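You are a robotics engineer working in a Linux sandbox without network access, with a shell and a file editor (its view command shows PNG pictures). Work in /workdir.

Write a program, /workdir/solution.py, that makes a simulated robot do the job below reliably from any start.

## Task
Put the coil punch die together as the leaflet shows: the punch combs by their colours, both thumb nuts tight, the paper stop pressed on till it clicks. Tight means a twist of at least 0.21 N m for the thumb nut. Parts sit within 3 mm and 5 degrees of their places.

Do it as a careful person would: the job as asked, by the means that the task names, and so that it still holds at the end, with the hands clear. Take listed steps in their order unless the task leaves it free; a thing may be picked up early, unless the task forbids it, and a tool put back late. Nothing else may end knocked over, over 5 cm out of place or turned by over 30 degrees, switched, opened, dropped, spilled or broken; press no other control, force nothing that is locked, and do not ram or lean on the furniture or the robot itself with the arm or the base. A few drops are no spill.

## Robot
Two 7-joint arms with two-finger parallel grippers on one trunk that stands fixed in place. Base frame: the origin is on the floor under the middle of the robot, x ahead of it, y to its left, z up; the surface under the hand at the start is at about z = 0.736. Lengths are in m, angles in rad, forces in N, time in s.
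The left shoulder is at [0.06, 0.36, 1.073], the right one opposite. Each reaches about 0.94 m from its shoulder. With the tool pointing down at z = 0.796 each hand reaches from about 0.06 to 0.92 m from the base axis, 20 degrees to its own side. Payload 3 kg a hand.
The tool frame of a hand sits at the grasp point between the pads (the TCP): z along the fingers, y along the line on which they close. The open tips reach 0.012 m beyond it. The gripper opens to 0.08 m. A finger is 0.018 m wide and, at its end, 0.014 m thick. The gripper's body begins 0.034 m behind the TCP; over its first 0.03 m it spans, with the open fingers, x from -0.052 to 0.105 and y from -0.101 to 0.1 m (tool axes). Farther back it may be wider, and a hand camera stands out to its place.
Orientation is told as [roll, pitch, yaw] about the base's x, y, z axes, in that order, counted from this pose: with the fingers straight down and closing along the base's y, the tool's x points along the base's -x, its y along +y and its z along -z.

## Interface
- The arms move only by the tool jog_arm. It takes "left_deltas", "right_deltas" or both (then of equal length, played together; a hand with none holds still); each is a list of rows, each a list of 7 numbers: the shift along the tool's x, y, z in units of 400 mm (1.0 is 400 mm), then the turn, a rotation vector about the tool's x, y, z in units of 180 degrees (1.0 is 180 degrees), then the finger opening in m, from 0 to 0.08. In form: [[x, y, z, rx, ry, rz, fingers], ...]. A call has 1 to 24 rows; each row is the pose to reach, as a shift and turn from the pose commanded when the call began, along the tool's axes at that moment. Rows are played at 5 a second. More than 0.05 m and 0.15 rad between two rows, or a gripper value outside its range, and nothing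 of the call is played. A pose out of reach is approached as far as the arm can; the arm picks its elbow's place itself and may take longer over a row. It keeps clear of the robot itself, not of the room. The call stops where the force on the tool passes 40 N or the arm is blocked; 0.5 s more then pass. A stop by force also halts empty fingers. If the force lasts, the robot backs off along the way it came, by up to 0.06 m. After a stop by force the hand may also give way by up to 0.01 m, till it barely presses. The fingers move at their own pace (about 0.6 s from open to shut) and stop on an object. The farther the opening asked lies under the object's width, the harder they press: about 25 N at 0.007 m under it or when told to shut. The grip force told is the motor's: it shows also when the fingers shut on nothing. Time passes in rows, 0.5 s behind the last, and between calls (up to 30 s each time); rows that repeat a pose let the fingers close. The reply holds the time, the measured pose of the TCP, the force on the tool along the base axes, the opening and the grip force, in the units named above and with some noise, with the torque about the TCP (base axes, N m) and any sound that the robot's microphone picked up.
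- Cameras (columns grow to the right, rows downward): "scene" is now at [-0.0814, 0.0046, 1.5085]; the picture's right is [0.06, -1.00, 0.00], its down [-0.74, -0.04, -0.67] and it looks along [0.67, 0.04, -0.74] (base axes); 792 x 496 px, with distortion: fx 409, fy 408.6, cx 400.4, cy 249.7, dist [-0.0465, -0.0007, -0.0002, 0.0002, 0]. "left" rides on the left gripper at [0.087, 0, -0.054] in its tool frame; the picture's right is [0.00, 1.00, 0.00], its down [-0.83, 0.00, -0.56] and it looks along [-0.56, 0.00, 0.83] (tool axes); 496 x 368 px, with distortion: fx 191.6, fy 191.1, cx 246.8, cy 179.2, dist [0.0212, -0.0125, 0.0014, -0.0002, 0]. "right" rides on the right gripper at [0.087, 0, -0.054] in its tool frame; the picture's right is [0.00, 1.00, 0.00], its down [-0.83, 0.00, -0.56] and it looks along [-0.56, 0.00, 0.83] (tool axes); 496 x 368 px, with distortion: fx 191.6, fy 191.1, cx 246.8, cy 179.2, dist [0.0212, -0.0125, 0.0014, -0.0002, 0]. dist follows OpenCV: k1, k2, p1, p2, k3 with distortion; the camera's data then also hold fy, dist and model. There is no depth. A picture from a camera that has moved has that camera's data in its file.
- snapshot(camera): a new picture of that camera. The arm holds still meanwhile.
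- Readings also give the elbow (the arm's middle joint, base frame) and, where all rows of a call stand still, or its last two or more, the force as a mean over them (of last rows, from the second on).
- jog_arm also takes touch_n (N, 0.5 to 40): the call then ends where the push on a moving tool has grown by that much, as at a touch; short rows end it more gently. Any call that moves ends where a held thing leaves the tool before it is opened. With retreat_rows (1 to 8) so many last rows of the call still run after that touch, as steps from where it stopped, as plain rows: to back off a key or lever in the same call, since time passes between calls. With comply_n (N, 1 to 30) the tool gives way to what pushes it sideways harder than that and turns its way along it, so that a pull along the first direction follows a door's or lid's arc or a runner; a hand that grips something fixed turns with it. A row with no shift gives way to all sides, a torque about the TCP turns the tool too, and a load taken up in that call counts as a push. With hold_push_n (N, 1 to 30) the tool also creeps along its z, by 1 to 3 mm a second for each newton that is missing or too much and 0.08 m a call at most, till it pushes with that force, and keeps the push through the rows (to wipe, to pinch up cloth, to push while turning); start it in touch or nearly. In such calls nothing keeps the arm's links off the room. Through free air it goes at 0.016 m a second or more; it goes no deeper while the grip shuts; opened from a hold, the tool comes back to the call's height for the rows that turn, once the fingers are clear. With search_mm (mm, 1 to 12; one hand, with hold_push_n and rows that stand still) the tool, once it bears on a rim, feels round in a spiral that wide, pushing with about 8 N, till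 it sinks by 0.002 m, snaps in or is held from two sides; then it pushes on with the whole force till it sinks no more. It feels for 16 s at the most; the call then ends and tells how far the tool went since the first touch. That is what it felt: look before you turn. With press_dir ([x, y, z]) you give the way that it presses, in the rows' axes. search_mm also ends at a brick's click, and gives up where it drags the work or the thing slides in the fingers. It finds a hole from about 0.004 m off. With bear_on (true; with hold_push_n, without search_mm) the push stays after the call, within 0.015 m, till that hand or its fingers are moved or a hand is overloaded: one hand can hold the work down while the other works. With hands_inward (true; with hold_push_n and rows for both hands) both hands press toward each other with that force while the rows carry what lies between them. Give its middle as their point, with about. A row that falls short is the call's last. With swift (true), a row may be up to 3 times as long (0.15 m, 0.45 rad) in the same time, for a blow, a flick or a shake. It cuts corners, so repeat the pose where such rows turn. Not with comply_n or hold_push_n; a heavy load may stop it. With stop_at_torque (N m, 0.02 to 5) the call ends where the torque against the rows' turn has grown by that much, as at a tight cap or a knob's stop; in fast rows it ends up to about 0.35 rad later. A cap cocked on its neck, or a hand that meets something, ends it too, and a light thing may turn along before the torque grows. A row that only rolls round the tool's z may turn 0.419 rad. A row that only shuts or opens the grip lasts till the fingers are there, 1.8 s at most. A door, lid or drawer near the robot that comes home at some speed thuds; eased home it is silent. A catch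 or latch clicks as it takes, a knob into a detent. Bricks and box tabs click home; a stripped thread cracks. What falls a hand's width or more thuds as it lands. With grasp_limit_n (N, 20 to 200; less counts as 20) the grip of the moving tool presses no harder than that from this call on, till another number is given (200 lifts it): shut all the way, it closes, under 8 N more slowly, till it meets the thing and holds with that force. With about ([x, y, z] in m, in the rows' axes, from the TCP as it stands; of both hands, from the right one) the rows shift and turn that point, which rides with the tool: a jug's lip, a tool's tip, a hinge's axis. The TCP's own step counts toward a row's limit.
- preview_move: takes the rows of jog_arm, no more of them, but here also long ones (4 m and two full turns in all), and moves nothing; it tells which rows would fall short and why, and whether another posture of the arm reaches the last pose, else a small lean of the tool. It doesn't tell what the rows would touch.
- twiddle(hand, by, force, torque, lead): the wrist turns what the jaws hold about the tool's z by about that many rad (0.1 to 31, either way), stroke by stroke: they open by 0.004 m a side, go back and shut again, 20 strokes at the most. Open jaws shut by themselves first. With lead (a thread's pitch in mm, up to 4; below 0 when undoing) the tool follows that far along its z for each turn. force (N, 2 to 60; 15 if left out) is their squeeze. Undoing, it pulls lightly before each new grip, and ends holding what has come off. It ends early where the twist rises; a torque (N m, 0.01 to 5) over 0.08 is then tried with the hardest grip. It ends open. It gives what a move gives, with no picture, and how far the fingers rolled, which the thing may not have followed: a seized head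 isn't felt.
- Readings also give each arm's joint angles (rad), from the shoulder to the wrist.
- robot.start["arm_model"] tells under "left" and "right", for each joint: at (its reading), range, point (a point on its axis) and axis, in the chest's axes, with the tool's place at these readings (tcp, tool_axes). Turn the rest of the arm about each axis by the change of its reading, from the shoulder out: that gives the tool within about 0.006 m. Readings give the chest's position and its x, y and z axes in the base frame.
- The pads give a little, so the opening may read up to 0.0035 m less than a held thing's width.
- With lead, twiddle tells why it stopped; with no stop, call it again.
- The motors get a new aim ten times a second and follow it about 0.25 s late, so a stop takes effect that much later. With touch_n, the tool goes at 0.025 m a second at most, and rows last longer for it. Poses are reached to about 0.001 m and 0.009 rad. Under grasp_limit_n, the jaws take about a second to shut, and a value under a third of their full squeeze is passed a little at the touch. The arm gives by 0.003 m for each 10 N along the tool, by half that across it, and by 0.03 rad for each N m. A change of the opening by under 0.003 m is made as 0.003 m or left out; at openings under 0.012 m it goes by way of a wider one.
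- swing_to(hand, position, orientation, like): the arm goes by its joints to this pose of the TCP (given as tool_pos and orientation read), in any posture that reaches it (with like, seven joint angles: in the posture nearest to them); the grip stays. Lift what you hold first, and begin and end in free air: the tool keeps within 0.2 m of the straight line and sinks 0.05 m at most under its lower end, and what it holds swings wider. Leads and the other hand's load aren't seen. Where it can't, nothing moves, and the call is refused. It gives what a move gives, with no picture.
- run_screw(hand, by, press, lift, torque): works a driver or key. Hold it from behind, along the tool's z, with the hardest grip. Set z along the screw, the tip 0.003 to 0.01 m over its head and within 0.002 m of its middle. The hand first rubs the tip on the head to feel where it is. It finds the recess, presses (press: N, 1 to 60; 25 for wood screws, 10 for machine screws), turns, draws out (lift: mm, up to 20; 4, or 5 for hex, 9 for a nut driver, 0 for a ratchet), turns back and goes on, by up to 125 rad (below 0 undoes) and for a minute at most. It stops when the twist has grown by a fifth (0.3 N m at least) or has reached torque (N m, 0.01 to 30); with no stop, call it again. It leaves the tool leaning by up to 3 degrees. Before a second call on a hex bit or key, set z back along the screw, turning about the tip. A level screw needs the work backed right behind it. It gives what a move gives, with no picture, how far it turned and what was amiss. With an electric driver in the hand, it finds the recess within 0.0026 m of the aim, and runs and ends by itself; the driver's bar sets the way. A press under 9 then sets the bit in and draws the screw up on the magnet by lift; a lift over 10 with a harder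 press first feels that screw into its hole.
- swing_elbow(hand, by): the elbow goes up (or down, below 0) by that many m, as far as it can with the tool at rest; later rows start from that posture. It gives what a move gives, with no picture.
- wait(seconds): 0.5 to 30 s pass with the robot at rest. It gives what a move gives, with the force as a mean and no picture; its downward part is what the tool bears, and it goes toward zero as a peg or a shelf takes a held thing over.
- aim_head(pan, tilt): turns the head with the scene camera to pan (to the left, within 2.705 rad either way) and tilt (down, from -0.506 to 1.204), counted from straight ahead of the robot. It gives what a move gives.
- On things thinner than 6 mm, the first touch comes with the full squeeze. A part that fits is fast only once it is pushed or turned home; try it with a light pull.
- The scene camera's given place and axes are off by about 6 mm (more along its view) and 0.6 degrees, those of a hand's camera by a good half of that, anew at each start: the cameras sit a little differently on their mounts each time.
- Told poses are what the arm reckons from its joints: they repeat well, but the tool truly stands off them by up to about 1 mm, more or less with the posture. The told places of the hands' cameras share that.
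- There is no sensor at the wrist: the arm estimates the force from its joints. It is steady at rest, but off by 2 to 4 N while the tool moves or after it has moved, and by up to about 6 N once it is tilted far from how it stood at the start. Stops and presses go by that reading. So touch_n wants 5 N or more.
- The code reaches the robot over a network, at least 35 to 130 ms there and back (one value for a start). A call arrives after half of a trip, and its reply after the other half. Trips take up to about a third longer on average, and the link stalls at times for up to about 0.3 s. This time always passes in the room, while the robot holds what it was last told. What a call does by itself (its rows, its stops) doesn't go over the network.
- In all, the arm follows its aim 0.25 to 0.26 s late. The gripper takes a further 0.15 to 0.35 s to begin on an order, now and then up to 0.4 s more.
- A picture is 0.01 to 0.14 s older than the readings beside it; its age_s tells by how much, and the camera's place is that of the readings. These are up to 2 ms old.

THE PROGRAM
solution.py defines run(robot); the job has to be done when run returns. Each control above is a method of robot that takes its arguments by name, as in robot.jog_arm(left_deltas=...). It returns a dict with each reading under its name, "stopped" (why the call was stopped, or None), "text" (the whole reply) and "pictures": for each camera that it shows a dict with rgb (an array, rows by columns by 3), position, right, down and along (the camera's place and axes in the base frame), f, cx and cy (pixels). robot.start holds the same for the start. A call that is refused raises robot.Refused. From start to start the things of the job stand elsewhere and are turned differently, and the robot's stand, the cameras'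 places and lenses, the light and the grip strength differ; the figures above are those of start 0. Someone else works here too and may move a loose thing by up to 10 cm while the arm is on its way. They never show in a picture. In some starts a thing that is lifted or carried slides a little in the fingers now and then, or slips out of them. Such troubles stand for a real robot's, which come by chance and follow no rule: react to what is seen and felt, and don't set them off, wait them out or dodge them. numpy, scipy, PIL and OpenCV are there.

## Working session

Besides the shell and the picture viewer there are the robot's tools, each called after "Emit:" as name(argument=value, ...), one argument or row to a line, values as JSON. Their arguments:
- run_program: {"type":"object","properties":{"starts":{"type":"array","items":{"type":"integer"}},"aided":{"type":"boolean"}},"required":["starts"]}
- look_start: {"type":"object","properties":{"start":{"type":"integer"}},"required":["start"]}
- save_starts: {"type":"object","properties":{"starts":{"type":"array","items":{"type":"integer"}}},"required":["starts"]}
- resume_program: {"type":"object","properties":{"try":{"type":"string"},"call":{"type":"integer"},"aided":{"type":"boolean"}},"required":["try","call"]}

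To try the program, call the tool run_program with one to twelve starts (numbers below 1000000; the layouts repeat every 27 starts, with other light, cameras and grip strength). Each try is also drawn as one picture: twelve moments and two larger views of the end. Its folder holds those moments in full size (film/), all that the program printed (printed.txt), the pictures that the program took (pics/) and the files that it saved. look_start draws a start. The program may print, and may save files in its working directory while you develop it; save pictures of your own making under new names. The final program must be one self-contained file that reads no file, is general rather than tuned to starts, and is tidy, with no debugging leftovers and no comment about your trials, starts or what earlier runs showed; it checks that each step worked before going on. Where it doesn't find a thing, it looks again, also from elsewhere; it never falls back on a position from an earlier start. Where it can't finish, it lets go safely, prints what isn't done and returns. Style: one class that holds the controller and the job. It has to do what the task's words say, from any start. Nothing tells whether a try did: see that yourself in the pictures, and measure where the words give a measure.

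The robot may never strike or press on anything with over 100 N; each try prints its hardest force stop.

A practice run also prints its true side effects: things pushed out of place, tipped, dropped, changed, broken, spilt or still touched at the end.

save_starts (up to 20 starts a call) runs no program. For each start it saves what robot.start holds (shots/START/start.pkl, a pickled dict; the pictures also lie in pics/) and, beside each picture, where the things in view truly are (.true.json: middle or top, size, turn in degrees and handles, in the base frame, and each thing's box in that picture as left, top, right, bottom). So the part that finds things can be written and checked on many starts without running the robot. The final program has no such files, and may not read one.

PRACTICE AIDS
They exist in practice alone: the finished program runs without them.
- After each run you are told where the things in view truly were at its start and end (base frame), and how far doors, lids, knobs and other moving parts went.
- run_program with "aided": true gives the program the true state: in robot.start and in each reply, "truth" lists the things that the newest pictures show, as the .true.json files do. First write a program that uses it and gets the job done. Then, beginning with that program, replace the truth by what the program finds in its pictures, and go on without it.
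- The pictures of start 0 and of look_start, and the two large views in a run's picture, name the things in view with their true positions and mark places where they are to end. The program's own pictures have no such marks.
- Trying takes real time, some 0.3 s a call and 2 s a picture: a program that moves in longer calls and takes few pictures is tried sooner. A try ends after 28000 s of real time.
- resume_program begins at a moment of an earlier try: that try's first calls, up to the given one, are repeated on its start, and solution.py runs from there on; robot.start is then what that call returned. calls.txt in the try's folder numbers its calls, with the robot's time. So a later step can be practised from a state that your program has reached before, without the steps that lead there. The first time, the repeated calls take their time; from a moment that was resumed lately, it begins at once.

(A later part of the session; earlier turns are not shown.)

```bash
cd /workdir && cp final.py old/final_pre033.py; wc -l src/*.py && cat src/job.py
```

```text
   376 src/find.py
   173 src/geo.py
   927 src/job.py
   120 src/kin.py
    64 src/parts.py
   388 src/plan.py
   292 src/vis.py
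  2340 total


# ---------------------------------------------------------------- the controller and the job

TABLE_GUESS = 0.736
WORKSPACE = np.array([[0.3, -0.55], [1.1, -0.55], [1.1, 0.75], [0.3, 0.75]])
LOOSE_FORMS = (DIE_PLATE, GUIDE_PLATE, TOP_BAR, PAN, *COMBS.values(), SLEEVE, RING, STOP, NUT)
CLOSE, NEAR, FAR = (0.15, 0.19, 0.25), (0.22, 0.28, 0.35), (0.3, 0.38, 0.46)
FAIR_RATING = 0.38
RELAY_COST = 1.2
TIGHT_TWIST = 0.21
FASTENED_FROM = {'nut': 11 * MM, 'stop': 11 * MM}


class DieAssembler:
    """Drives both arms and puts the die together.

    A RuntimeError stands for a setback within a step. What has to be seen to before the work goes on, such as
    looking for a part that has gone astray, waits in the list of chores.
    """

    def __init__(self, robot):
        self.robot = robot
        start = robot.start
        chest = frame(start['chest position'], np.array(start['chest axes']).T)
        self.hands = [Record(name=name, side=side, arm=make_arm(start['arm_model'][name], chest), load=None,
                             camera=Record(name=name, error=np.eye(4)), asked=0.08, parked=False)
                      for name, side in (('left', 1), ('right', -1))]
        self.head = Record(name='scene', error=np.eye(4))
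        self.cameras = [self.head] + [hand.camera for hand in self.hands]
        self.table, self.region, self.bare, self.clutter = TABLE_GUESS, WORKSPACE, None, []
        self.shoe, self.fixtures, self.loose, self.seated = None, [], [], []
        self.holds, self.chores, self.mishaps = {}, [], []
        self.clicks, self.last_sight, self.vain_hunts = 0, None, 0
        self.read(start)
        for hand in self.hands:
            hand.aim = hand.T

    # ---- what is known

    def known(self, *without):
        things = self.fixtures + self.seated + self.loose + [self.shoe] * (self.shoe is not None)
        return [t for t in things if all(t is not w for w in without)]

    def forget(self, thing):
        self.loose = [t for t in self.loose if t is not thing]

    def empty(self, places):
        return [p for p in places if all(t.place is not p for t in self.seated)]

    def has_arrived(self, thing, place):
        """Whether a loose part is at the place, or as near to it as it gets before it is made fast."""
        short = FASTENED_FROM.get(thing.form.kind, 0)
        return thing.form is place.form and lies_at(thing, self.shoe.T @ place.T, 2 * MM + short / 6, 2 * MM + short)

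    def ground(self, *without):
        return ground_of(self.known(*without), self.table, self.clutter)

    def uncharted(self):
        """A stand-in for the table and all on it, as long as that has not been seen."""
        blocks = [box((640, 0, 0), (560, 1400, 240)), box((900, 100, 0), (500, 1000, 580))]
        return ground_of([Record(form=Record(solids=blocks), T=frame(self.table * Z))], self.table)

    def holds_for(self, form):
        key = form.kind, form.colour
        if key not in self.holds:
            self.holds[key] = holds_of(form)
        return self.holds[key]

    # ---- moving

    def read(self, reply):
        for hand in self.hands:
            get = {key[len(hand.name) + 1:]: value for key, value in reply.items() if key.startswith(hand.name)}
            hand.T = frame(get['tool_pos'], Rotation.from_euler('xyz', get['orientation']).as_matrix()) @ DOWN
            hand.q, hand.force, hand.opening = np.array(get['joint angles']), np.array(get['ft_force']), get['width']
        self.clicks += any(word in reply['text'].partition('heard:')[2] for word in ('snap', 'click'))
        if 'left the tool' in (reply.get('stopped') or ''):
            self.read(self.robot.wait(seconds=1.0))
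        return reply

    def play(self, hand, poses, **options):
        """Plays tool poses as rows and returns the reply."""
        rows = [np.r_[step[:3, 3] / 0.4, rotvec(step[:3, :3]) / np.pi, hand.asked].tolist()
                for step in (inv(hand.aim) @ T for T in poses)]
        reply = self.read(self.robot.jog_arm(**{hand.name + '_deltas': rows}, **options))
        if reply['stopped']:
            way = offset(hand.aim, poses[-1])
            share = (hand.T - hand.aim)[:3, 3] @ way[:3] / (way[:3] @ way[:3] + 1e-9)
            poses = [nudged(hand.aim, way * np.clip(share, 0, 1))]
        hand.aim, hand.parked = poses[-1], False
        if 'now the measured one' in reply['text']:
            hand.aim = hand.T
        return reply

    @staticmethod
    def anchor(hand):
        """With the tool in free air, takes the measured pose for the commanded one if the two have parted."""
        if norm(offset(hand.aim, hand.T) * [1, 1, 1, 0.05, 0.05, 0.05]) > 1.5 * MM:
            hand.aim = hand.T

    def jog(self, hand, goal, step=0.02, **options):
        """Moves the tool straight to the goal, by step a row; returns why it was stopped, if it was."""
        way = offset(hand.aim, goal)
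        count = int(max(norm(way[:3]) / step, norm(way[3:]) / min(5 * step + 0.02, 0.12))) + 1
        poses = [nudged(hand.aim, way * k / count) for k in range(1, count + 1)]
        for k in range(0, count, 24):
            stopped = self.play(hand, poses[k:k + 24], **options)['stopped']
            if stopped:
                return stopped
        return None

    def descend(self, hand, goal, step, touch=6):
        """Lowers the tool to the goal unless it touches something; tells how far above the goal it ended."""
        stopped = self.jog(hand, goal, step, touch_n=touch)
        self.note('down', hand, goal, stopped)
        self.check_load(hand)
        return hand.T[2, 3] - goal[2, 3]

    def rise(self, hand, height):
        self.anchor(hand)
        self.jog(hand, raised(hand.aim, height), 6 * MM)
        self.anchor(hand)
        self.check_load(hand)

    def set_jaws(self, hand, opening):
        if abs(opening - hand.asked) > MM / 2:
            hand.asked = float(np.clip(opening, 0, 0.08))
            self.play(hand, [hand.aim] * 2)

    @staticmethod
    def riding_points(hand):
        points = [BODY_POINTS[::2], finger_points(max(hand.opening, 0))[::3]]
        if hand.load:
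            points.append(apply(hand.grip, surface_points(hand.load.form.solids, 8 * MM)))
        return np.vstack(points)

    def get_clear(self, hand, ground):
        """Lifts the hand straight up out of whatever it is among."""
        gap = headroom(ground, hand.T, self.riding_points(hand))
        if gap < 13 * MM:
            self.rise(hand, min(18 * MM - gap, 0.12))

    def follow(self, hand, T, q, ground):
        """Takes the tool through free air to the pose T, in the posture q; a load stays over the table if it can."""
        self.get_clear(hand, ground)
        find_way = partial(route, hand.arm, ground, self.riding_points(hand), hand.q, q)
        stops = (hand.load and find_way(self.region)) or find_way()
        self.note('route', hand, stops, find_way)
        if stops is None:
            raise RuntimeError('no free way for the arm')
        for k, stop in enumerate(stops, 1):
            goal = T if k == len(stops) else forward(hand.arm, stop[None])[0][0]
            angles = Rotation.from_matrix((goal @ DOWN)[:3, :3]).as_euler('xyz')
            reply = self.read(self.robot.swing_to(hand=hand.name, position=goal[:3, 3].tolist(),
                                                  orientation=angles.tolist(), like=stop.tolist()))
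            hand.aim, hand.parked = hand.T if reply['stopped'] else goal, False
            self.check_load(hand)
            if reply['stopped']:
                raise RuntimeError('the arm was stopped on its way: ' + reply['stopped'])

    def park(self, hand, ground):
        if not hand.parked:
            T = frame([0.33, 0.6 * hand.side, self.table + 0.33]) @ tool_pose(0.6 * hand.side, 0)
            self.follow(hand, T, postures(hand.arm, ground, T[None])[0][0], ground)
            hand.parked = True

    def travel(self, hand, T, q, ground):
        """Takes the tool to the pose T once the other arm is out of the way; empty jaws are opened there."""
        for other in self.hands:
            if other is not hand:
                self.park(other, ground)
        self.follow(hand, T, q, ground)
        if not hand.load:
            self.set_jaws(hand, 0.08)

    def hover(self, hand, T, q, least):
        """Travels to a free place above the pose T."""
        ground, points = self.ground(), self.riding_points(hand)
        if not hand.load:
            points = np.vstack([points, finger_points(0.08)[::3]])
        inward = unit((hand.arm.points[1] - T[:3, 3]) * [1, 1, 0])
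        for back in (0, 0.01, 0.02, 0.04):
            above = frame(back * inward) @ T
            above = raised(above, max(least, 18 * MM - min(headroom(ground, pose, points) for pose in (T, above))))
            found = near_posture(hand.arm, above, q)
            if found is not None:
                return self.travel(hand, above, found, ground)
        raise RuntimeError('the place above the work is out of reach')

    # ---- seeing

    def snap(self, camera):
        self.read(self.robot.wait(seconds=0.5))
        picture = self.robot.snapshot(camera=camera.name)['pictures'][camera.name]
        return make_view(picture, camera, np.vstack([arm_solids(h.arm, h.q, h.T, h.opening) for h in self.hands]))

    def look_at(self, point, count, distances, hands=None, ground=None):
        """New views of a point from directions that differ from each other."""
        solids = solids_of([t for t in self.known() if norm(t.T[:3, 3] - point) > 0.03])
        solids = solids[distance(solids, point[None] + 4 * MM * Z)[:, 0] > MM]
        ground = ground or self.ground()
        offers = [v for hand in hands or self.hands for v in viewpoints(hand, ground, solids, point, distances)]
        views = []
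        while offers and len(views) < count:
            ways = np.array([unit(v.T[:3, 3] - point) for v in views] + [-Z])
            offers.sort(key=lambda v: v.cost + 0.5 * v.hand.parked + 0.12 * np.abs(v.q - v.hand.q).max()
                        - 2.5 * min(norm(ways - v.way).min(), 0.9) - 0.7 * v.way[2])
            offer = offers.pop(0)
            try:
                self.travel(offer.hand, offer.T, offer.q, ground)
            except (RuntimeError, self.robot.Refused):
                continue
            views.append(self.snap(offer.hand.camera))
        return views

    def overview(self, ground, pan=0.1, tilt=0.85):
        for hand in self.hands:
            self.park(hand, ground)
        self.read(self.robot.aim_head(pan=pan, tilt=tilt))
        return self.snap(self.head)

    def calibrate(self, things, views, reaches):
        """Fits the things and the cameras' mounts together."""
        beliefs = [belief(t.T, 30, 0.0005, 0.1) if t.form.kind in FIXTURES else loose_belief(t) for t in things]
        adjust(things, beliefs, views, self.known(*things), reaches, 0.4, self.cameras)
        self.table = self.shoe.T[2, 3]

    def area(self, form, point=None, radius=0.0):
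        """Where to look for a thing. A part may lie on the table or just beside it, but not under the leaflet."""
        sheet = height_map(solids_of([t for t in self.fixtures if t.form is LEAFLET]), self.table) - self.table

        def includes(P):
            if form.kind in FIXTURES:
                return within(self.region, P) > -0.01
            reach = np.min([norm(P[..., :2] - hand.arm.points[1, :2]) for hand in self.hands], 0)
            near = point is None or norm(P[..., :2] - point[:2]) < radius
            return (within(self.region, P) > -0.1) & (reach < 0.9 + form.radius) & (sheet[cells_of(P)] < 0.015) & near

        if point is None:
            bounds = np.array([self.region.min(0) - 0.1, self.region.max(0)])
            return Record(bounds=bounds, includes=includes, top=self.region, ledge=38 * MM)
        return Record(bounds=point[:2] + [[-radius], [radius]], includes=includes, top=self.region, ledge=115 * MM)

    def in_clutter(self, thing):
        return any(cv2.pointPolygonTest(o, thing.T[:2, 3].tolist(), True) > -0.015 for o in self.clutter)

    def search(self, form, count, views, point=None, radius=0.0):
        """The likeliest things of a shape in the views: anywhere on the table, or round a point."""
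        found = detect(form, count, views, self.known(), self.table, self.area(form, point, radius))
        found = [t for t in found if self.area(form).includes(t.T[:3, 3])
                 and (t.rating > CLEAR_RATING or not self.in_clutter(t))]
        for view in views:
            view.maps.clear()
        self.note('found', form, found, views)
        return found[:count]

    def find_shoe(self):
        """Finds the shoe, and measures by it where the cameras sit and how high the table is; returns the views."""
        ground = self.uncharted()
        shifts = 4 * MM * np.array(list(itertools.product(range(-13, 14), range(-11, 12), range(-5, 6))))
        for pan, tilt in ((0.1, 0.85), (-0.3, 0.7), (0.5, 0.7)):
            self.shoe, self.table = None, TABLE_GUESS
            for camera in self.cameras:
                camera.error = np.eye(4)
            wide = self.overview(ground, pan, tilt)
            for shoe in self.search(SHOE, 1, [wide]):
                point, heading = shoe.T[:3, 3], frame(R=shoe.T[:3, :3])
                views = [v for hand in self.hands for v in self.look_at(point + 0.02 * Z, 3, FAR, [hand], ground)]
                shift = shifts[sweep(SHOE, heading[None], point + shifts, views, 2.5, 100).argmax()]
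                self.head.error = frame(shift @ wide.told[:3, :3])
                self.shoe, shoe.T, wide.T = shoe, frame(shift) @ shoe.T, wide.told @ self.head.error
                views.append(wide)
                self.calibrate([shoe], views, ((8, 6, 5), (4, 3, 3)))
                self.shoe = polished(fitted(SHOE, shoe.T, views, [], self.table), views, [], self.table)
                self.calibrate([self.shoe], views, ((5, 4, 3), (2, 2, 1.5)))
                self.note('shoe', shift, self.shoe.rating, edge_agreement(SHOE, self.shoe.T, views, solids_of([]))[0])
                if edge_agreement(SHOE, self.shoe.T, views, solids_of([]))[0] > FAIR_RATING:
                    return views
        raise RuntimeError('the die shoe is not to be seen')

    def chart(self, views):
        """Finds the leaflet, the table's outline, the board and the rack; returns a grid and where it is bare."""
        self.fixtures, self.region = [], WORKSPACE
        self.fixtures += self.search(LEAFLET, 1, views)
        grid, bare = bare_table(views, self.known(), self.table, WORKSPACE)
        self.region = table_outline(grid, bare)
        for form in (BOARD, RACK):
            self.fixtures.append(wooden_slab(form, views, self.known(), self.table, self.region))
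        filled = cv2.morphologyEx(np.uint8(bare), cv2.MORPH_CLOSE, np.ones((11, 11)))
< truncated lines 299-632 >
... station.base:
            home = self.measure_base(station.base, view, hand.load) @ inv(station.base.T) @ home
        goal = home @ inv(hand.grip)
        self.jog(hand, raised(goal, station.entry + 8 * MM), 2 * MM)
        return goal, way.drop

    def ease_in(self, hand, goal, entry, drop, enough):
        """Lowers the held part over what guides it, feeling for the way where it catches; tells whether it came
        to within enough of the goal."""
        self.descend(hand, raised(goal, max(entry - 4 * MM, drop)), MM)
        if hand.T[2, 3] - goal[2, 3] < entry - 2.5 * MM:
            self.descend(hand, raised(goal, drop), 2 * MM)
        for _ in range(3):
            before = hand.T[2, 3]
            if before - goal[2, 3] < enough:
                break
            self.play(hand, [hand.aim] * 3, hold_push_n=7, press_dir=(-hand.aim[2, :3]).tolist(), search_mm=2.5)
            self.anchor(hand)
            self.note('down', hand, goal, 0)
            self.check_load(hand)
            if before - hand.T[2, 3] < 1.5 * MM:
                break
        return hand.T[2, 3] - goal[2, 3] < enough

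    def deliver(self, hand, station):
        """Leaves the held part at the station."""
        thing, self.clicks = hand.load, 0
        for _ in range(2):
            goal, drop = self.line_up(hand, station)
            enough = FASTENED_FROM.get(thing.form.kind, drop + 2 * MM)
            if (self.ease_in(hand, goal, station.entry, drop, enough) if station.base
                    else self.descend(hand, raised(goal, -5 * MM), MM) < 12 * MM):
                break
        else:
            self.chores += [self.relocate_die] * (station.base is self.shoe)
            raise RuntimeError('the part does not go home')
        short = hand.T[2, 3] - goal[2, 3] if station.place and thing.form.kind in FASTENED_FROM else 0
        self.release(hand)
        if station.base:
            thing.T, thing.rating = raised(goal, short) @ hand.grip, 1

    def release(self, hand):
        self.check_load(hand)
        thing, hand.load = hand.load, None
        thing.T, thing.rating = hand.T @ hand.grip, 0
        self.loose.append(thing)
        self.open_round(hand, hand.T, max(hand.width, hand.opening), self.ground(thing))
        self.rise(hand, 0.03)

    def set_down(self, hand):
        """Gets a part out of the hand and onto a free spot of the table, however it is held."""
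        ground = self.ground()
        for group in self.stopovers(hand.load.form, ground):
            ways = [way for way in (self.placement(hand, s, ground) for s in group if not s.base) if way]
            if ways:
                way = min(ways, key=lambda w: w.cost)
                break
        else:
            spot = next(free_spots(ground, self.bare, self.region, hand.arm.points[1:2]))
            poses = np.array([frame(spot + 0.1 * Z) @ tool_pose(yaw, 0) for yaw in np.arange(12) * np.pi / 6])
            q, costs = postures(hand.arm, ground, poses, hand.q)
            gaps = room(ground.maps[4], poses, self.riding_points(hand))
            k = np.argmin(costs - 100 * gaps)
            way = Record(leave=raised(poses[k], -gaps[k]), leave_posture=q[k])
        self.hover(hand, way.leave, way.leave_posture, 0.03)
        self.descend(hand, raised(way.leave, -0.02), 2 * MM)
        self.release(hand)

    def transfer(self, thing, plan):
        """Carries a part from where it lies to the plan's station. A pose counts as a mishap till it has worked."""
        self.note('plan', thing, plan)
        self.mishaps.append(plan.take)
        self.pick(thing, plan)
        self.mishaps[-1] = plan.leave
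        self.deliver(plan.hand, plan.station)
        self.mishaps.pop()

    def roll(self, hand, steps):
        """Rolls the tool clockwise in small steps; returns the twist against it after each."""
        return np.array([self.play(hand, [hand.aim @ turn(Z, 0.07)])[hand.name + '_torque'][2] for _ in range(steps)])

    def tighten(self, nut, home):
        """Runs a nut down its thread and ends with a stroke at the hardest grip; tells whether it is felt tight."""
        plan = self.reach_for(self.ground(nut), NUT, TURNING_HOLD, home)
        if plan is None:
            raise RuntimeError('the nut is out of reach')
        hand = plan.hand
        self.hover(hand, plan.take, plan.take_posture, 0.03)
        self.set_jaws(hand, 0.044)
        self.come_down(hand, raised(plan.take, max(nut.T[2, 3] - home[2, 3] - 2 * MM, 0)))
        for angle in (15, 15, 10, 10, 10):
            reply = self.read(self.robot.twiddle(hand=hand.name, by=angle, force=15, torque=0.27, lead=1.25))
            hand.aim, hand.asked = hand.T, hand.opening
            upright = tool_pose(np.arctan2(-hand.T[1, 0], -hand.T[0, 0]), 0)
            self.jog(hand, frame([*home[:2, 3], max(hand.T[2, 3], plan.take[2, 3])]) @ upright)
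            if reply['stopped']:
                break
        self.jog(hand, hand.aim @ turn(Z, min(hand.arm.high[6] - hand.q[6] - 2.6, 0)))
        idle = self.roll(hand, 7)[1:].mean()
        self.set_jaws(hand, 0)
        twist = np.convolve(self.roll(hand, 28) - idle, np.ones(3) / 3, 'valid').max()
        self.note('twist', twist)
        print(f'The thumb nut stood a twist of {twist:.2f} N m.')
        tight = twist > 1.15 * TIGHT_TWIST and hand.opening > 22 * MM
        self.set_jaws(hand, 0.044)
        self.rise(hand, 0.03)
        return tight

    def press_home(self, stop, home):
        """Presses the paper stop down with the shut fingers unless it has clicked home; tells whether it clicked."""
        if self.clicks and lies_at(stop, home, 2 * MM, 1.2 * MM):
            return True
        plan = self.reach_for(self.ground(stop), STOP, PRESSING_HOLDS, raised(home, STOP.hull[:, 2].max()))
        if plan is None:
            raise RuntimeError('the paper stop is out of reach')
        hand = plan.hand
        self.approach(stop, plan)
        self.bear_down(hand, 30, self.touch_down(hand, plan.take), plan.take[2, 3] - 4 * MM)
        self.rise(hand, 0.04)
        return self.clicks > 0

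    def confirm(self, thing, place):
        """Makes fast a part that lies at its place, if it needs that, and counts it as seated if it is seen so."""
        def is_home(within):
            return thing.rating > 0.3 and lies_at(thing, self.shoe.T @ place.T, within, within)

        make_fast = {'nut': self.tighten, 'stop': self.press_home}.get(thing.form.kind)
        fast = make_fast is None or make_fast(thing, self.shoe.T @ place.T)
        if not (thing.inspected and is_home(2 * MM)):
            self.look_over(thing, place, [self.snap(min(self.hands, key=lambda h: h.parked).camera)])
            if not is_home(1.5 * MM):
                self.relocate_die()
                top = apply(self.shoe.T @ place.T, thing.form.hull[:, 2].max() * Z)
                self.look_over(thing, place, self.look_at(top, 3, CLOSE))
        if not (fast and is_home(2 * MM)):
            thing.rating, thing.inspected = 0, False
            raise RuntimeError(f'the {place.name} is not home yet')
        self.forget(thing)
        self.seated.append(Record(form=thing.form, T=self.shoe.T @ place.T, place=place))

    def haul(self, plan):
        """With the jaws shut on a thing, slides it as planned and lets go."""
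        hand, goal = plan.hand, frame((plan.leave - plan.take)[:3, 3]) @ plan.hand.aim
        for touch in (30, 20, 20, 20):
            if not self.jog(hand, goal, 3 * MM, touch_n=touch) or norm(hand.force) > 24:
                break
        self.set_jaws(hand, plan.width + 5 * MM)
        self.rise(hand, 0.04)

    def drag(self, thing, plan):
        """Presses on top of a part with the shut fingers and takes it along as planned."""
        hand, shift = plan.hand, (plan.leave - plan.take)[:3, 3]
        idle, count = self.touch_down(hand, self.approach(thing, plan)), int(norm(shift) / 0.02) + 1
        for _ in range(count):
            if not self.bear_down(hand, 24 if thing.form.kind == 'plate' else 7, idle, plan.take[2, 3] - 9 * MM):
                break
            self.jog(hand, frame(shift / count) @ hand.aim, 3 * MM, touch_n=20)
        self.rise(hand, 0.04)

    def slide(self, thing):
        """Slides a part toward where it can be lifted; tells whether there was a way."""
        if not (choice := self.plan_slide(thing)):
            return False
        plan, outcome = choice
        self.note('SLIDE', thing.form.kind, plan.width, (plan.leave - plan.take)[:3, 3], plan.cost)
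        self.mishaps.append(plan.take)
        if plan.width:
            self.grasp(thing, plan)
            self.haul(plan)
        else:
            self.drag(thing, plan)
        thing.T = outcome
        return True

    def clear_round(self, thing):
        """Works at moving away a loose part that keeps the hands from this one; tells whether there is a way."""
        def is_free(*without):
            return self.reach_for(self.ground(thing, *without), thing.form, self.holds_for(thing.form), thing.T)

        neighbours = [] if is_free() else sorted(self.loose, key=lambda t: norm((t.T - thing.T)[:3, 3]))[1:5]
        for other in filter(is_free, neighbours):
            if in_doubt(other):
                self.review(other)
                return True
            if choice := self.choose([other], [], 1.0):
                self.transfer(*choice)
                return True
        return False

    def workable(self, T):
        """Whether the hands can get at every part's place with the shoe at the pose T."""
        parts = [Record(form=place.form, T=T @ place.T) for place in PLACES]
        for place in PLACES[::-1]:
            part = parts.pop()
            ground = ground_of(self.fixtures + [Record(form=SHOE, T=T)] + parts, self.table)
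            extra = {'nut': [TURNING_HOLD], 'stop': [PRESSING_HOLDS]}.get(part.form.kind, [])
            for holds in extra + [self.holds_for(part.form)]:
                plan = self.reach_for(ground, part.form, holds, part.T, place.drop)
                if plan is None or plan.cost > 4:
                    return False
        return True

    def plan_tow(self):
        """The shortest pull on a pillar that brings the whole die within reach, and where it ends; or None."""
        ground, skin = self.ground(self.shoe), surface_points(SHOE.solids[:1], 5 * MM)
        for length, heading, x in itertools.product((0.03, 0.045, 0.06, 0.08, 0.11), (0, 1, -1, 2, -2, 3, -3), PILLARS):
            pillar, across = np.array([x, AXIS, 0]) * MM, turn(Z, np.pi / 2 + 0.35 * heading)
            poses = towed(self.shoe.T, pillar, length * across[:3, 1])
            if slides_freely(ground, self.region, skin, poses):
                source = self.options(ground, SHOE, TOWING_HOLD, frame(apply(self.shoe.T, pillar)) @ across)
                plan = best_slide(self.hands, ground, TOWING_HOLD, source, length * across[:3, 1])
                if plan and self.workable(frame(0.01 * X) @ poses[-1]):
                    return plan, poses[-1]
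        return None

    # ---- the job

    def bring_within_reach(self):
        """Pulls the shoe nearer by a pillar if the hands could not finish the die where it stands."""
        for _ in range(5):
            if self.workable(frame(3 * MM * X) @ self.shoe.T) or not (tow := self.plan_tow()):
                return
            plan, end = tow
            self.note('DRAG', (plan.leave - plan.take)[:3, 3], end[:3, 3])
            try:
                self.hover(plan.hand, plan.take, plan.take_posture, 0.06)
                self.set_jaws(plan.hand, 0.04)
                self.come_down(plan.hand, plan.take)
                self.set_jaws(plan.hand, 0)
                self.haul(plan)
                self.shift_die(end)
            except (RuntimeError, self.robot.Refused) as setback:
                self.note('SETBACK', setback)
                print('Setback while pulling the shoe nearer:', setback)
                self.mishaps.append(plan.take)
            self.relocate_die()

    def advance(self, places):
        """Makes one move toward filling the places."""
        things = [t for t in self.loose if any(p.form is t.form for p in places)]
        if doubtful := [t for t in things if in_doubt(t)]:
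            self.review(doubtful[0])
        elif not things:
            self.chores.append(partial(self.hunt, places[0].form, self.shoe.T[:3, 3]))
            raise RuntimeError('the part is not to be seen')
        elif arrived := [(t, p) for t in things for p in places if self.has_arrived(t, p)]:
            self.confirm(*arrived[0])
        elif choice := self.choose(things, places, 1.0) or self.choose(things, places, 0.2):
            self.transfer(*choice)
        elif unchecked := [t for t in things if not t.inspected]:
            self.review(unchecked[0])
        elif not any(self.clear_round(t) or self.slide(t) for t in things):
            for thing in things:
                thing.rating, thing.inspected = 0, False
            raise RuntimeError('no hand can take hold of the part')

    def fill(self, places):
        """Does one step of the leaflet, going on after setbacks; tells whether it is done."""
        setbacks = 0
        for _ in range(30 + 20 * len(places)):
            if not self.empty(places) or setbacks > 8 + 2 * len(places) or self.vain_hunts > 4:
                break
            try:
                for hand in self.hands:
                    if hand.load:
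                        self.set_down(hand)
                if self.chores:
                    self.chores[0]()
                    del self.chores[0]
                else:
                    self.advance(self.empty(places))
            except (RuntimeError, self.robot.Refused) as setback:
                self.note('SETBACK', setback)
                print(f'Setback with the {places[0].form.kind}: {setback}')
                setbacks += 1
        return not self.empty(places)

    def withdraw(self):
        """Sets down what is held and takes both hands away from the work."""
        for hand in sorted(self.hands, key=lambda h: h.parked):
            try:
                if hand.load:
                    self.set_down(hand)
                self.park(hand, self.ground() if self.fixtures else self.uncharted())
            except (RuntimeError, self.robot.Refused) as setback:
                print(f'The {hand.name} hand stays where it is: {setback}')

    def assemble(self):
        try:
            self.survey()
            self.bring_within_reach()
            for places in STEPS:
                self.note('step', places)
                if not self.fill(places):
                    break
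        except (RuntimeError, self.robot.Refused) as setback:
            print('Cannot go on:', setback)
        self.withdraw()
        missing = [place.name for place in self.empty(PLACES)]
        print('Not done: ' + ', '.join(missing) if missing else 'The die is put together.')


def run(robot):
    DieAssembler(robot).assemble()
```

```bash
cd /workdir && sed -n 298,633p src/job.py
```

```text
        for fixture, count in zip(self.fixtures[-2:], (5, 3)):
            views += self.look_at(fixture.T[:3, 3] + 0.02 * Z, count, NEAR)
        for hand in self.hands:
            views += self.look_at(self.shoe.T[:3, 3] + 0.04 * Z, 2, (0.2, 0.26), [hand])
        self.calibrate([self.shoe, self.fixtures[-2]], views, ((4, 3, 2), (2, 1.5)))
        grid, bare = self.chart(views)
        for form in LOOSE_FORMS:
            count = sum(place.form is form for place in PLACES)
            found = [t for t in self.search(form, count, views) if t.rating > 0.3]
            self.loose += found
            self.chores += [partial(self.hunt, form, self.fixtures[-2].T[:3, 3])] * (count - len(found))
            if form.kind != 'plate':
                self.clutter = clutter_outlines(grid, bare, self.known(), self.table, self.region)
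        self.calibrate([self.shoe, self.fixtures[-2]] + [t for t in self.loose if t.rating > CLEAR_RATING], views,
                       ((2, 1.5, 1.5),))

    def inspect(self, thing):
        """Takes a close look at a loose part; if it is there, it is known anew and returned."""
        form, point = thing.form, thing.T[:3, 3]
        views = self.look_at(point, 3, NEAR if form.radius > 0.05 else CLOSE)
        self.forget(thing)
        found = [polished(fitted(form, thing.T, views, self.known(), self.table), views, self.known(), self.table)]
        if found[0].rating < 0.65:
            found += self.search(form, 1, views, point, 0.03 + form.radius)
        thing = best_rated(found)
        self.note('found', form, [thing], views)
        if thing.rating < (CLEAR_RATING if self.in_clutter(thing) else FAIR_RATING):
            return None
        thing.inspected = True
        self.loose.append(thing)
        self.clutter = [o for o in self.clutter if cv2.pointPolygonTest(o, thing.T[:2, 3].tolist(), False) < 0]
        return thing

    def hunt(self, form, point):
        """Looks for a part round a point, then farther and farther off."""
        area, heights = self.area(RING), widened(self.ground().heights, 30)
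        spots = grid_over(area.bounds, 0.02)
        spots = spots[area.includes(spots) & (within(self.region, spots) > -0.06)]
        for tile in tiles_round(point[:2], spots, spots[within(self.region, spots) > 0]):
            middle = np.r_[tile, min(heights[cells_of(tile)], self.table + 0.05) + 0.01]
            views = self.look_at(middle, 4, NEAR)
            for guess in self.search(form, 1, views, middle, TILE_RADIUS + form.radius):
                if guess.rating > 0.2 and self.inspect(guess):
                    return
        self.vain_hunts += 1

    def lose(self, thing, point):
        self.forget(thing)
        self.chores.append(partial(self.hunt, thing.form, point))

    def review(self, thing):
        if not self.inspect(thing):
            self.lose(thing, thing.T[:3, 3])

    def relocate_die(self):
        """Measures afresh where the die stands."""
        die, others = joined(self.shoe, self.seated), self.known(self.shoe, *self.seated)
        views = self.look_at(die.T[:3, 3] + 0.12 * Z, 4, CLOSE[1:])
        seen = fitted(die.form, die.T, views, others, self.table)
        if seen.rating < FAIR_RATING:
            seen = best_rated([seen] + detect(die.form, 1, views, others, self.table, self.area(SHOE)))
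        self.note('found', SHOE, [seen], views)
        if seen.rating < 0.2:
            raise RuntimeError('the die shoe is not to be seen')
        seen.T = frame([*seen.T[:2, 3], self.table], seen.T[:3, :3])
        adjust([seen], [belief(seen.T, [3, 3, 0.1], 0.0005, 0.03)], views, others, ((3, 2), (1.5, 1.5)), 0.4)
        self.shift_die(seen.T)

    def shift_die(self, T):
        step = T @ inv(self.shoe.T)
        for thing in [self.shoe] + self.seated:
            thing.T = step @ thing.T

    def measure_load(self, hand, slack):
        """Measures how the part sits in the jaws, also if it has slid since the last look; returns the view."""
        view = self.snap(hand.camera)
        self.check_load(hand)
        thing, known, before = hand.load, self.known(), hand.T @ hand.grip
        (last_view, last_pose), self.last_sight = self.last_sight, (view, hand.T)

        def refit(T, slack):
            guess = Record(form=thing.form, T=T)
            shifts, turns = np.array([slack, 0.3, slack]), np.array([0.006, 0.06 * slack, 0.006])
            adjust([guess], [belief(T, shifts, turns, axes=hand.T[:3, :3])], [view], known, ((5, 4, 3), (2, 1.5)))
            guess.rating, earlier = (edge_agreement(thing.form, pose @ inv(hand.T) @ guess.T, [v], solids_of(known))[0]
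                                     for v, pose in ((view, hand.T), (last_view, last_pose)))
            guess.gain = guess.rating - earlier
            return guess

        pads = hand.T @ frame(PAD_MIDDLE * Z)
        turns = np.array([frame(R=pads[:3, :3]) @ turn(Y, a) @ inv(pads) @ before
                          for a in np.arange(-0.7, 0.7, min(0.1, 2 * MM / thing.form.radius))])
        places = apply(pads, MM * np.array([(x, 0, z) for x in range(-12, 13, 2) for z in range(-12, 13, 2)]))
        scores = sweep(thing.form, turns, places, [view], 2.0)
        tops = zip(*np.unravel_index(np.argsort(-scores, axis=None)[:18:3], scores.shape))
        kept, slid = refit(before, slack), [refit(frame(places[i]) @ turns[j], 3) for i, j in tops]
        best = best_rated([kept] + [s for s in slid if kept.gain < -0.15 < 0.15 < s.gain
                                    and s.rating > max(kept.rating + 0.2, FAIR_RATING)])
        thing.T, thing.rating, hand.grip = best.T, best.rating, inv(hand.T) @ best.T
        self.note('load', thing, view, before, kept.gain, best_rated(slid).gain, kept.rating, best_rated(slid).rating)
        return view

    def measure_base(self, base, view, load):
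        """The pose of the shoe or the board as it shows in this view."""
        riders = self.seated if base is self.shoe else []
        others, fits = self.known(base, *riders) + [load], [joined(base, riders), joined(base, riders)]
        for fit, slack in zip(fits, (0.2, 1.0)):
            adjust([fit], [belief(fit.T, slack, 0.005 * slack, 0.01 * slack)], [view], others,
                   ((2.5 + 3 * slack, 2 + slack), (1.5, 1.5)))
            fit.rating, fit.count = edge_agreement(fit.form, fit.T, [view], solids_of(others))
        seen = fits[1] if fits[1].rating > fits[0].rating + 0.2 and fits[1].count > 60 else fits[0]
        self.note('die', seen, view, base.T, seen.count, fits[0].rating, fits[1].rating)
        if base is self.shoe and seen.rating < 0.2 and seen.count > 100:
            self.chores.append(self.relocate_die)
            raise RuntimeError('the die is not where it was')
        return seen.T

    def look_over(self, thing, place, views):
        """Measures how far down a part has gone that was let go at its place."""
        guesses, others = [], self.known(thing)
        for height in np.arange(0, place.drop + 8 * MM, 2.5 * MM):
            guess = Record(form=thing.form, T=raised(self.shoe.T @ place.T, height))
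            adjust([guess], [belief(guess.T, [1, 1, 3], 0.04)], views, others, ((3, 2), (1.5, 1.5)))
            guess.rating = edge_agreement(guess.form, guess.T, views, solids_of(others))[0]
            guesses.append(guess)
        best = best_rated(guesses)
        thing.T, thing.rating = best.T, best.rating
        self.note('seat', thing, views[0], self.shoe.T @ place.T)

    # ---- planning

    def options(self, ground, form, holds, T, drop=0.0, care=1.0, hands=None):
        """The ways to hold a thing at the pose T; those like one that went wrong before cost more."""
        options = hold_options(hands or self.hands, ground, form, holds, T, 4 * MM, drop, care)
        for option, bad in itertools.product(options.values(), self.mishaps):
            apart = (option.poses - bad)[:, :3] * [1, 1, 1, 30]
            option.costs += 1.5 * np.exp(-3 * (apart ** 2).sum((1, 2)))
        return options

    def reach_for(self, ground, form, holds, T, drop=0.0):
        """The best way to put a hand on a thing at the pose T, or None."""
        options = self.options(ground, form, holds, T, drop)
        return best_transfer(self.hands, holds, options, options)

    def stopovers(self, form, ground):
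        """Groups of places where a part can be left for a while, the handiest group first."""
        if form.kind == 'comb':
            board, pins = self.fixtures[-2], -form.hull[:, 2].min() - 10 * MM
            slots = [frame([*slot[9:11], 48 * MM]) @ turn(Z, np.pi / 2) for slot in SLOTS]
            yield [Record(place=None, base=board, T=T, entry=pins, drop=3 * MM, penalty=0) for T in slots
                   if room(ground.heights, (board.T @ T)[None], surface_points(form.solids[:1], 4 * MM))[0] > -2 * MM]
        shoulders = np.array([hand.arm.points[1] for hand in self.hands])
        skin = surface_points(form.solids, 5 * MM)
        for spot in itertools.islice(free_spots(ground, self.bare, self.region, shoulders), 4):
            poses = [(frame(spot) @ T, penalty) for T, penalty in resting_poses(form)]
            yield [Record(place=None, base=None, T=T, entry=0, drop=MM, penalty=penalty) for T, penalty in poses
                   if room(ground.maps[4], T[None], skin)[0] > -MM and within(self.region, apply(T, skin)).min() > 0]

    def plan_move(self, thing, source, places):
        """The first leg of the cheapest way to get a part to one of the places, by stopovers if need be; or None."""
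        form, holds, ground = thing.form, self.holds_for(thing.form), self.ground(thing)
        seats = [Record(place=p, base=self.shoe, T=p.T, entry=p.entry, drop=p.drop, penalty=0) for p in places]
        stations, best = [], None
        for level, group in enumerate(itertools.chain([seats], self.stopovers(form, ground))):
            for station in group:
                station.options = self.options(ground, form, holds, pose_of(station), station.drop)
                station.rest = 0 if station.place else np.inf if places else station.penalty
            stations += group
            for _, a, b in itertools.product(range(3), stations, stations):
                if b.rest + RELAY_COST < a.rest and (leg := best_transfer(self.hands, holds, a.options, b.options)):
                    a.rest = min(a.rest, a.penalty + RELAY_COST + leg.cost + b.rest)
            for station in stations:
                leg = best_transfer(self.hands, holds, source, station.options)
                if leg and leg.cost + station.rest < (best.total if best else np.inf):
                    best = Record(**vars(leg), station=station, total=leg.cost + station.rest)
            if best and best.total < 3.2 + 3 * level:
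                break
        return best

    def choose(self, things, places, care):
        """A part that can be moved on, the easiest first but those on the die before all, with the plan; or None."""
        ranked = []
        for thing in things:
            holds = self.holds_for(thing.form)
            source = self.options(self.ground(thing), thing.form, holds, thing.T, care=care)
            on_die = (np.abs(apply(inv(self.shoe.T), thing.T[:3, 3])[:2]) < SHOE.solids[0, 12:14]).all()
            ranked.append((min((holds.costs + o.costs).min() for o in source.values()) - 10 * on_die, thing, source))
        for cost, thing, source in sorted(ranked, key=lambda entry: entry[0]):
            own = [place for place in places if place.form is thing.form]
            if np.isfinite(cost) and (plan := self.plan_move(thing, source, own)):
                return thing, plan
        return None

    def plan_leg(self, form, leg, grounds):
        """The cheapest way to take a part along a leg, pressing on it or gripping it; each later ground costs more."""
        point = apply(leg.poses[0], leg.end * X)
        depths = first_hits(placed(form.solids, leg.poses[0]), point + Z, point + 3 * MM * spokes(12))
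        means = [(STOP, PRESSING_HOLDS, frame(point + Z * (1 - depths.min())), 1.5)]
        if form.radius > 0.05 and not leg.end:
            means.append((form, sliding_holds(form), leg.poses[0], 0))
        plans = []
        for (k, ground), (like, holds, T, penalty) in itertools.product(enumerate(grounds), means):
            if all(plan.cost > 3 * k for plan in plans):
                source = self.options(ground, like, holds, T, care=0.2)
                if plan := best_slide(self.hands, ground, holds, source, leg.length * leg.way):
                    plan.cost += penalty + 3 * k
                    plans.append(plan)
        return min(plans, key=lambda plan: plan.cost, default=None)

    def plan_slide(self, thing):
        """The first leg of the cheapest way to slide a part to where it can be lifted, and where it ends; or None.

        How high the clutter stands is not known, so the hand passes over it as high as it can.
        """
        grounds = [ground_of(self.known(thing), self.table, self.clutter, height) for height in (0.055, 0.035, 0.015)]
        form, ground, best, least = thing.form, grounds[0], None, np.inf
        for legs in slide_paths(ground, self.region, thing):
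            cost = sum(25 * leg.length + RELAY_COST for leg in legs)
            if cost + 2 * len(legs) > least:
                break
            ends = [frame(-short * legs[-1].way) @ legs[-1].poses[-1] for short in (0, 5 * MM)]
            lifts = [self.reach_for(ground, form, self.holds_for(form), settled(ground, form, T)) for T in ends]
            cost += max(lift.cost if lift else np.inf for lift in lifts)
            for leg in legs[::-1]:
                plan = cost < least and self.plan_leg(form, leg, grounds)
                cost += plan.cost if plan else np.inf
            if cost < least:
                best, least = (plan, settled(ground, form, legs[0].poses[-1])), cost
        return best

    def placement(self, hand, station, ground):
        """The best way to leave the held part at the station, as it sits in the jaws; or None."""
        holds = hold_set([(inv(hand.grip), hand.width, 0, 0)])
        options = self.options(ground, hand.load.form, holds, pose_of(station), station.drop + 2 * MM, 0.3, [hand])
        return best_transfer([hand], holds, options, options)

    # ---- handling

    def check_load(self, hand):
        if hand.load and hand.opening < 2 * MM:
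            thing, hand.load = hand.load, None
            self.lose(thing, hand.T[:3, 3])
            raise RuntimeError('the part has slipped out of the jaws')

    def open_round(self, hand, T, width, ground):
        """Opens the jaws wider than the width, by as much as there is room for at the pose T."""
        self.set_jaws(hand, width + next((s for s in (24 * MM, 16 * MM, 10 * MM, 7 * MM)
                                          if room(ground.maps[1], T[None], finger_points(width + s))[0] > 0), 4 * MM))

    def come_down(self, hand, T):
        """From above the pose T, lowers the empty hand to it."""
        self.jog(hand, frame([*T[:2, 3], hand.aim[2, 3]], T[:3, :3]))
        left = self.descend(hand, T, 4 * MM)
        if left > 2.5 * MM:
            left = self.descend(hand, T, 2 * MM, 5)
        if left > 2.5 * MM:
            raise RuntimeError('the fingers met something')

    def touch_down(self, hand, T):
        """From above the pose T, sets the shut fingers on what lies there; returns the force read just before."""
        self.set_jaws(hand, 0)
        self.come_down(hand, raised(T, 8 * MM))
        idle = hand.force
        self.descend(hand, raised(T, -MM), 2 * MM)
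        return idle

    def bear_down(self, hand, force, idle, lowest):
        """Lowers the tool bit by bit till it presses with the force or something clicks; tells whether it stayed
        above the lowest height."""
        clicks = self.clicks
        for _ in range(12):
            missing = force - (hand.force - idle)[2]
            if missing < 1.5 or norm(hand.force) > 33 or self.clicks > clicks or hand.T[2, 3] < lowest:
                break
            self.jog(hand, raised(hand.aim, -np.clip(0.2 * missing, 0.5, 1.5) * MM))
        self.note('bear', (hand.force - idle).round(1), ((hand.T - hand.aim)[:3, 3] / MM).round(1), hand.T[:3, 3])
        return hand.T[2, 3] > lowest

    def approach(self, thing, plan):
        """Takes the hand over a loose part for a last look at it; returns the tool's pose at the part."""
        self.hover(plan.hand, plan.take, plan.take_posture, 0.04)
        view, before, others = self.snap(plan.hand.camera), thing.T, self.known(thing)
        adjust([thing], [belief(thing.T, 1, 0.05)], [view], others, ((4, 3), (2, 1.5)))
        shown, count = edge_agreement(thing.form, thing.T, [view], solids_of(others))
        self.note('pick', thing, view, before, shown, count)
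        needed = 0.25 * (count > 15) if thing.inspected else 0.4
        thing.rating, thing.inspected = 0, False
        if shown < needed or norm(offset(before, thing.T) * [1, 1, 1, 0.015, 0.015, 0.015]) > 4 * MM:
            raise RuntimeError('the part is not where it was')
        return frame(thing.T[:3, 3] - before[:3, 3]) @ plan.take

    def grasp(self, thing, plan):
        """Closes a hand on a loose part."""
        hand, take = plan.hand, self.approach(thing, plan)
        self.open_round(hand, take, plan.width, self.ground(thing))
        self.come_down(hand, take)
        wide = hand.asked
        self.set_jaws(hand, 0)
        if not -4.5 * MM < hand.opening - plan.width < 3 * MM:
            self.note('opening', hand.opening)
            self.set_jaws(hand, wide)
            raise RuntimeError('the jaws did not close on the part')

    def pick(self, thing, plan):
        hand = plan.hand
        self.grasp(thing, plan)
        hand.load, hand.grip, hand.width = thing, inv(plan.hold), plan.width
        hand.grip[[0, 2], 3] = (inv(hand.T) @ thing.T)[[0, 2], 3]
        self.forget(thing)
        self.last_sight = self.snap(hand.camera), hand.T
        self.rise(hand, 0.03)
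        self.measure_load(hand, 1.0)

    def line_up(self, hand, station):
        """Brings the held part just over the station; returns the tool's pose with the part home, and the drop."""
        ground = self.ground()
        for _ in range(3):
            grip, way = hand.grip, self.placement(hand, station, ground)
            if way is None or abs(hand.opening - hand.width) > 5 * MM:
                raise RuntimeError('the part cannot be put there as it is held')
            home = raised(way.leave, -way.drop) @ grip
            self.hover(hand, way.leave, way.leave_posture, station.entry - way.drop + 0.02)
            self.jog(hand, raised(way.leave, station.entry - way.drop + 0.01), 5 * MM, touch_n=8)
            view = self.measure_load(hand, 0.6)
            if norm(offset(grip, hand.grip) * [1, 1, 1, 0.04, 0.04, 0.04]) < 3 * MM:
                break
        if station.base:
            home = self.measure_base(station.base, view, hand.load) @ inv(station.base.T) @ home
        goal = home @ inv(hand.grip)
        self.jog(hand, raised(goal, station.entry + 8 * MM), 2 * MM)
        return goal, way.drop

    def ease_in(self, hand, goal, entry, drop, enough):
        """Lowers the held part over what guides it, feeling for the way where it catches; tells whether it came
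        to within enough of the goal."""
        self.descend(hand, raised(goal, max(entry - 4 * MM, drop)), MM)
```

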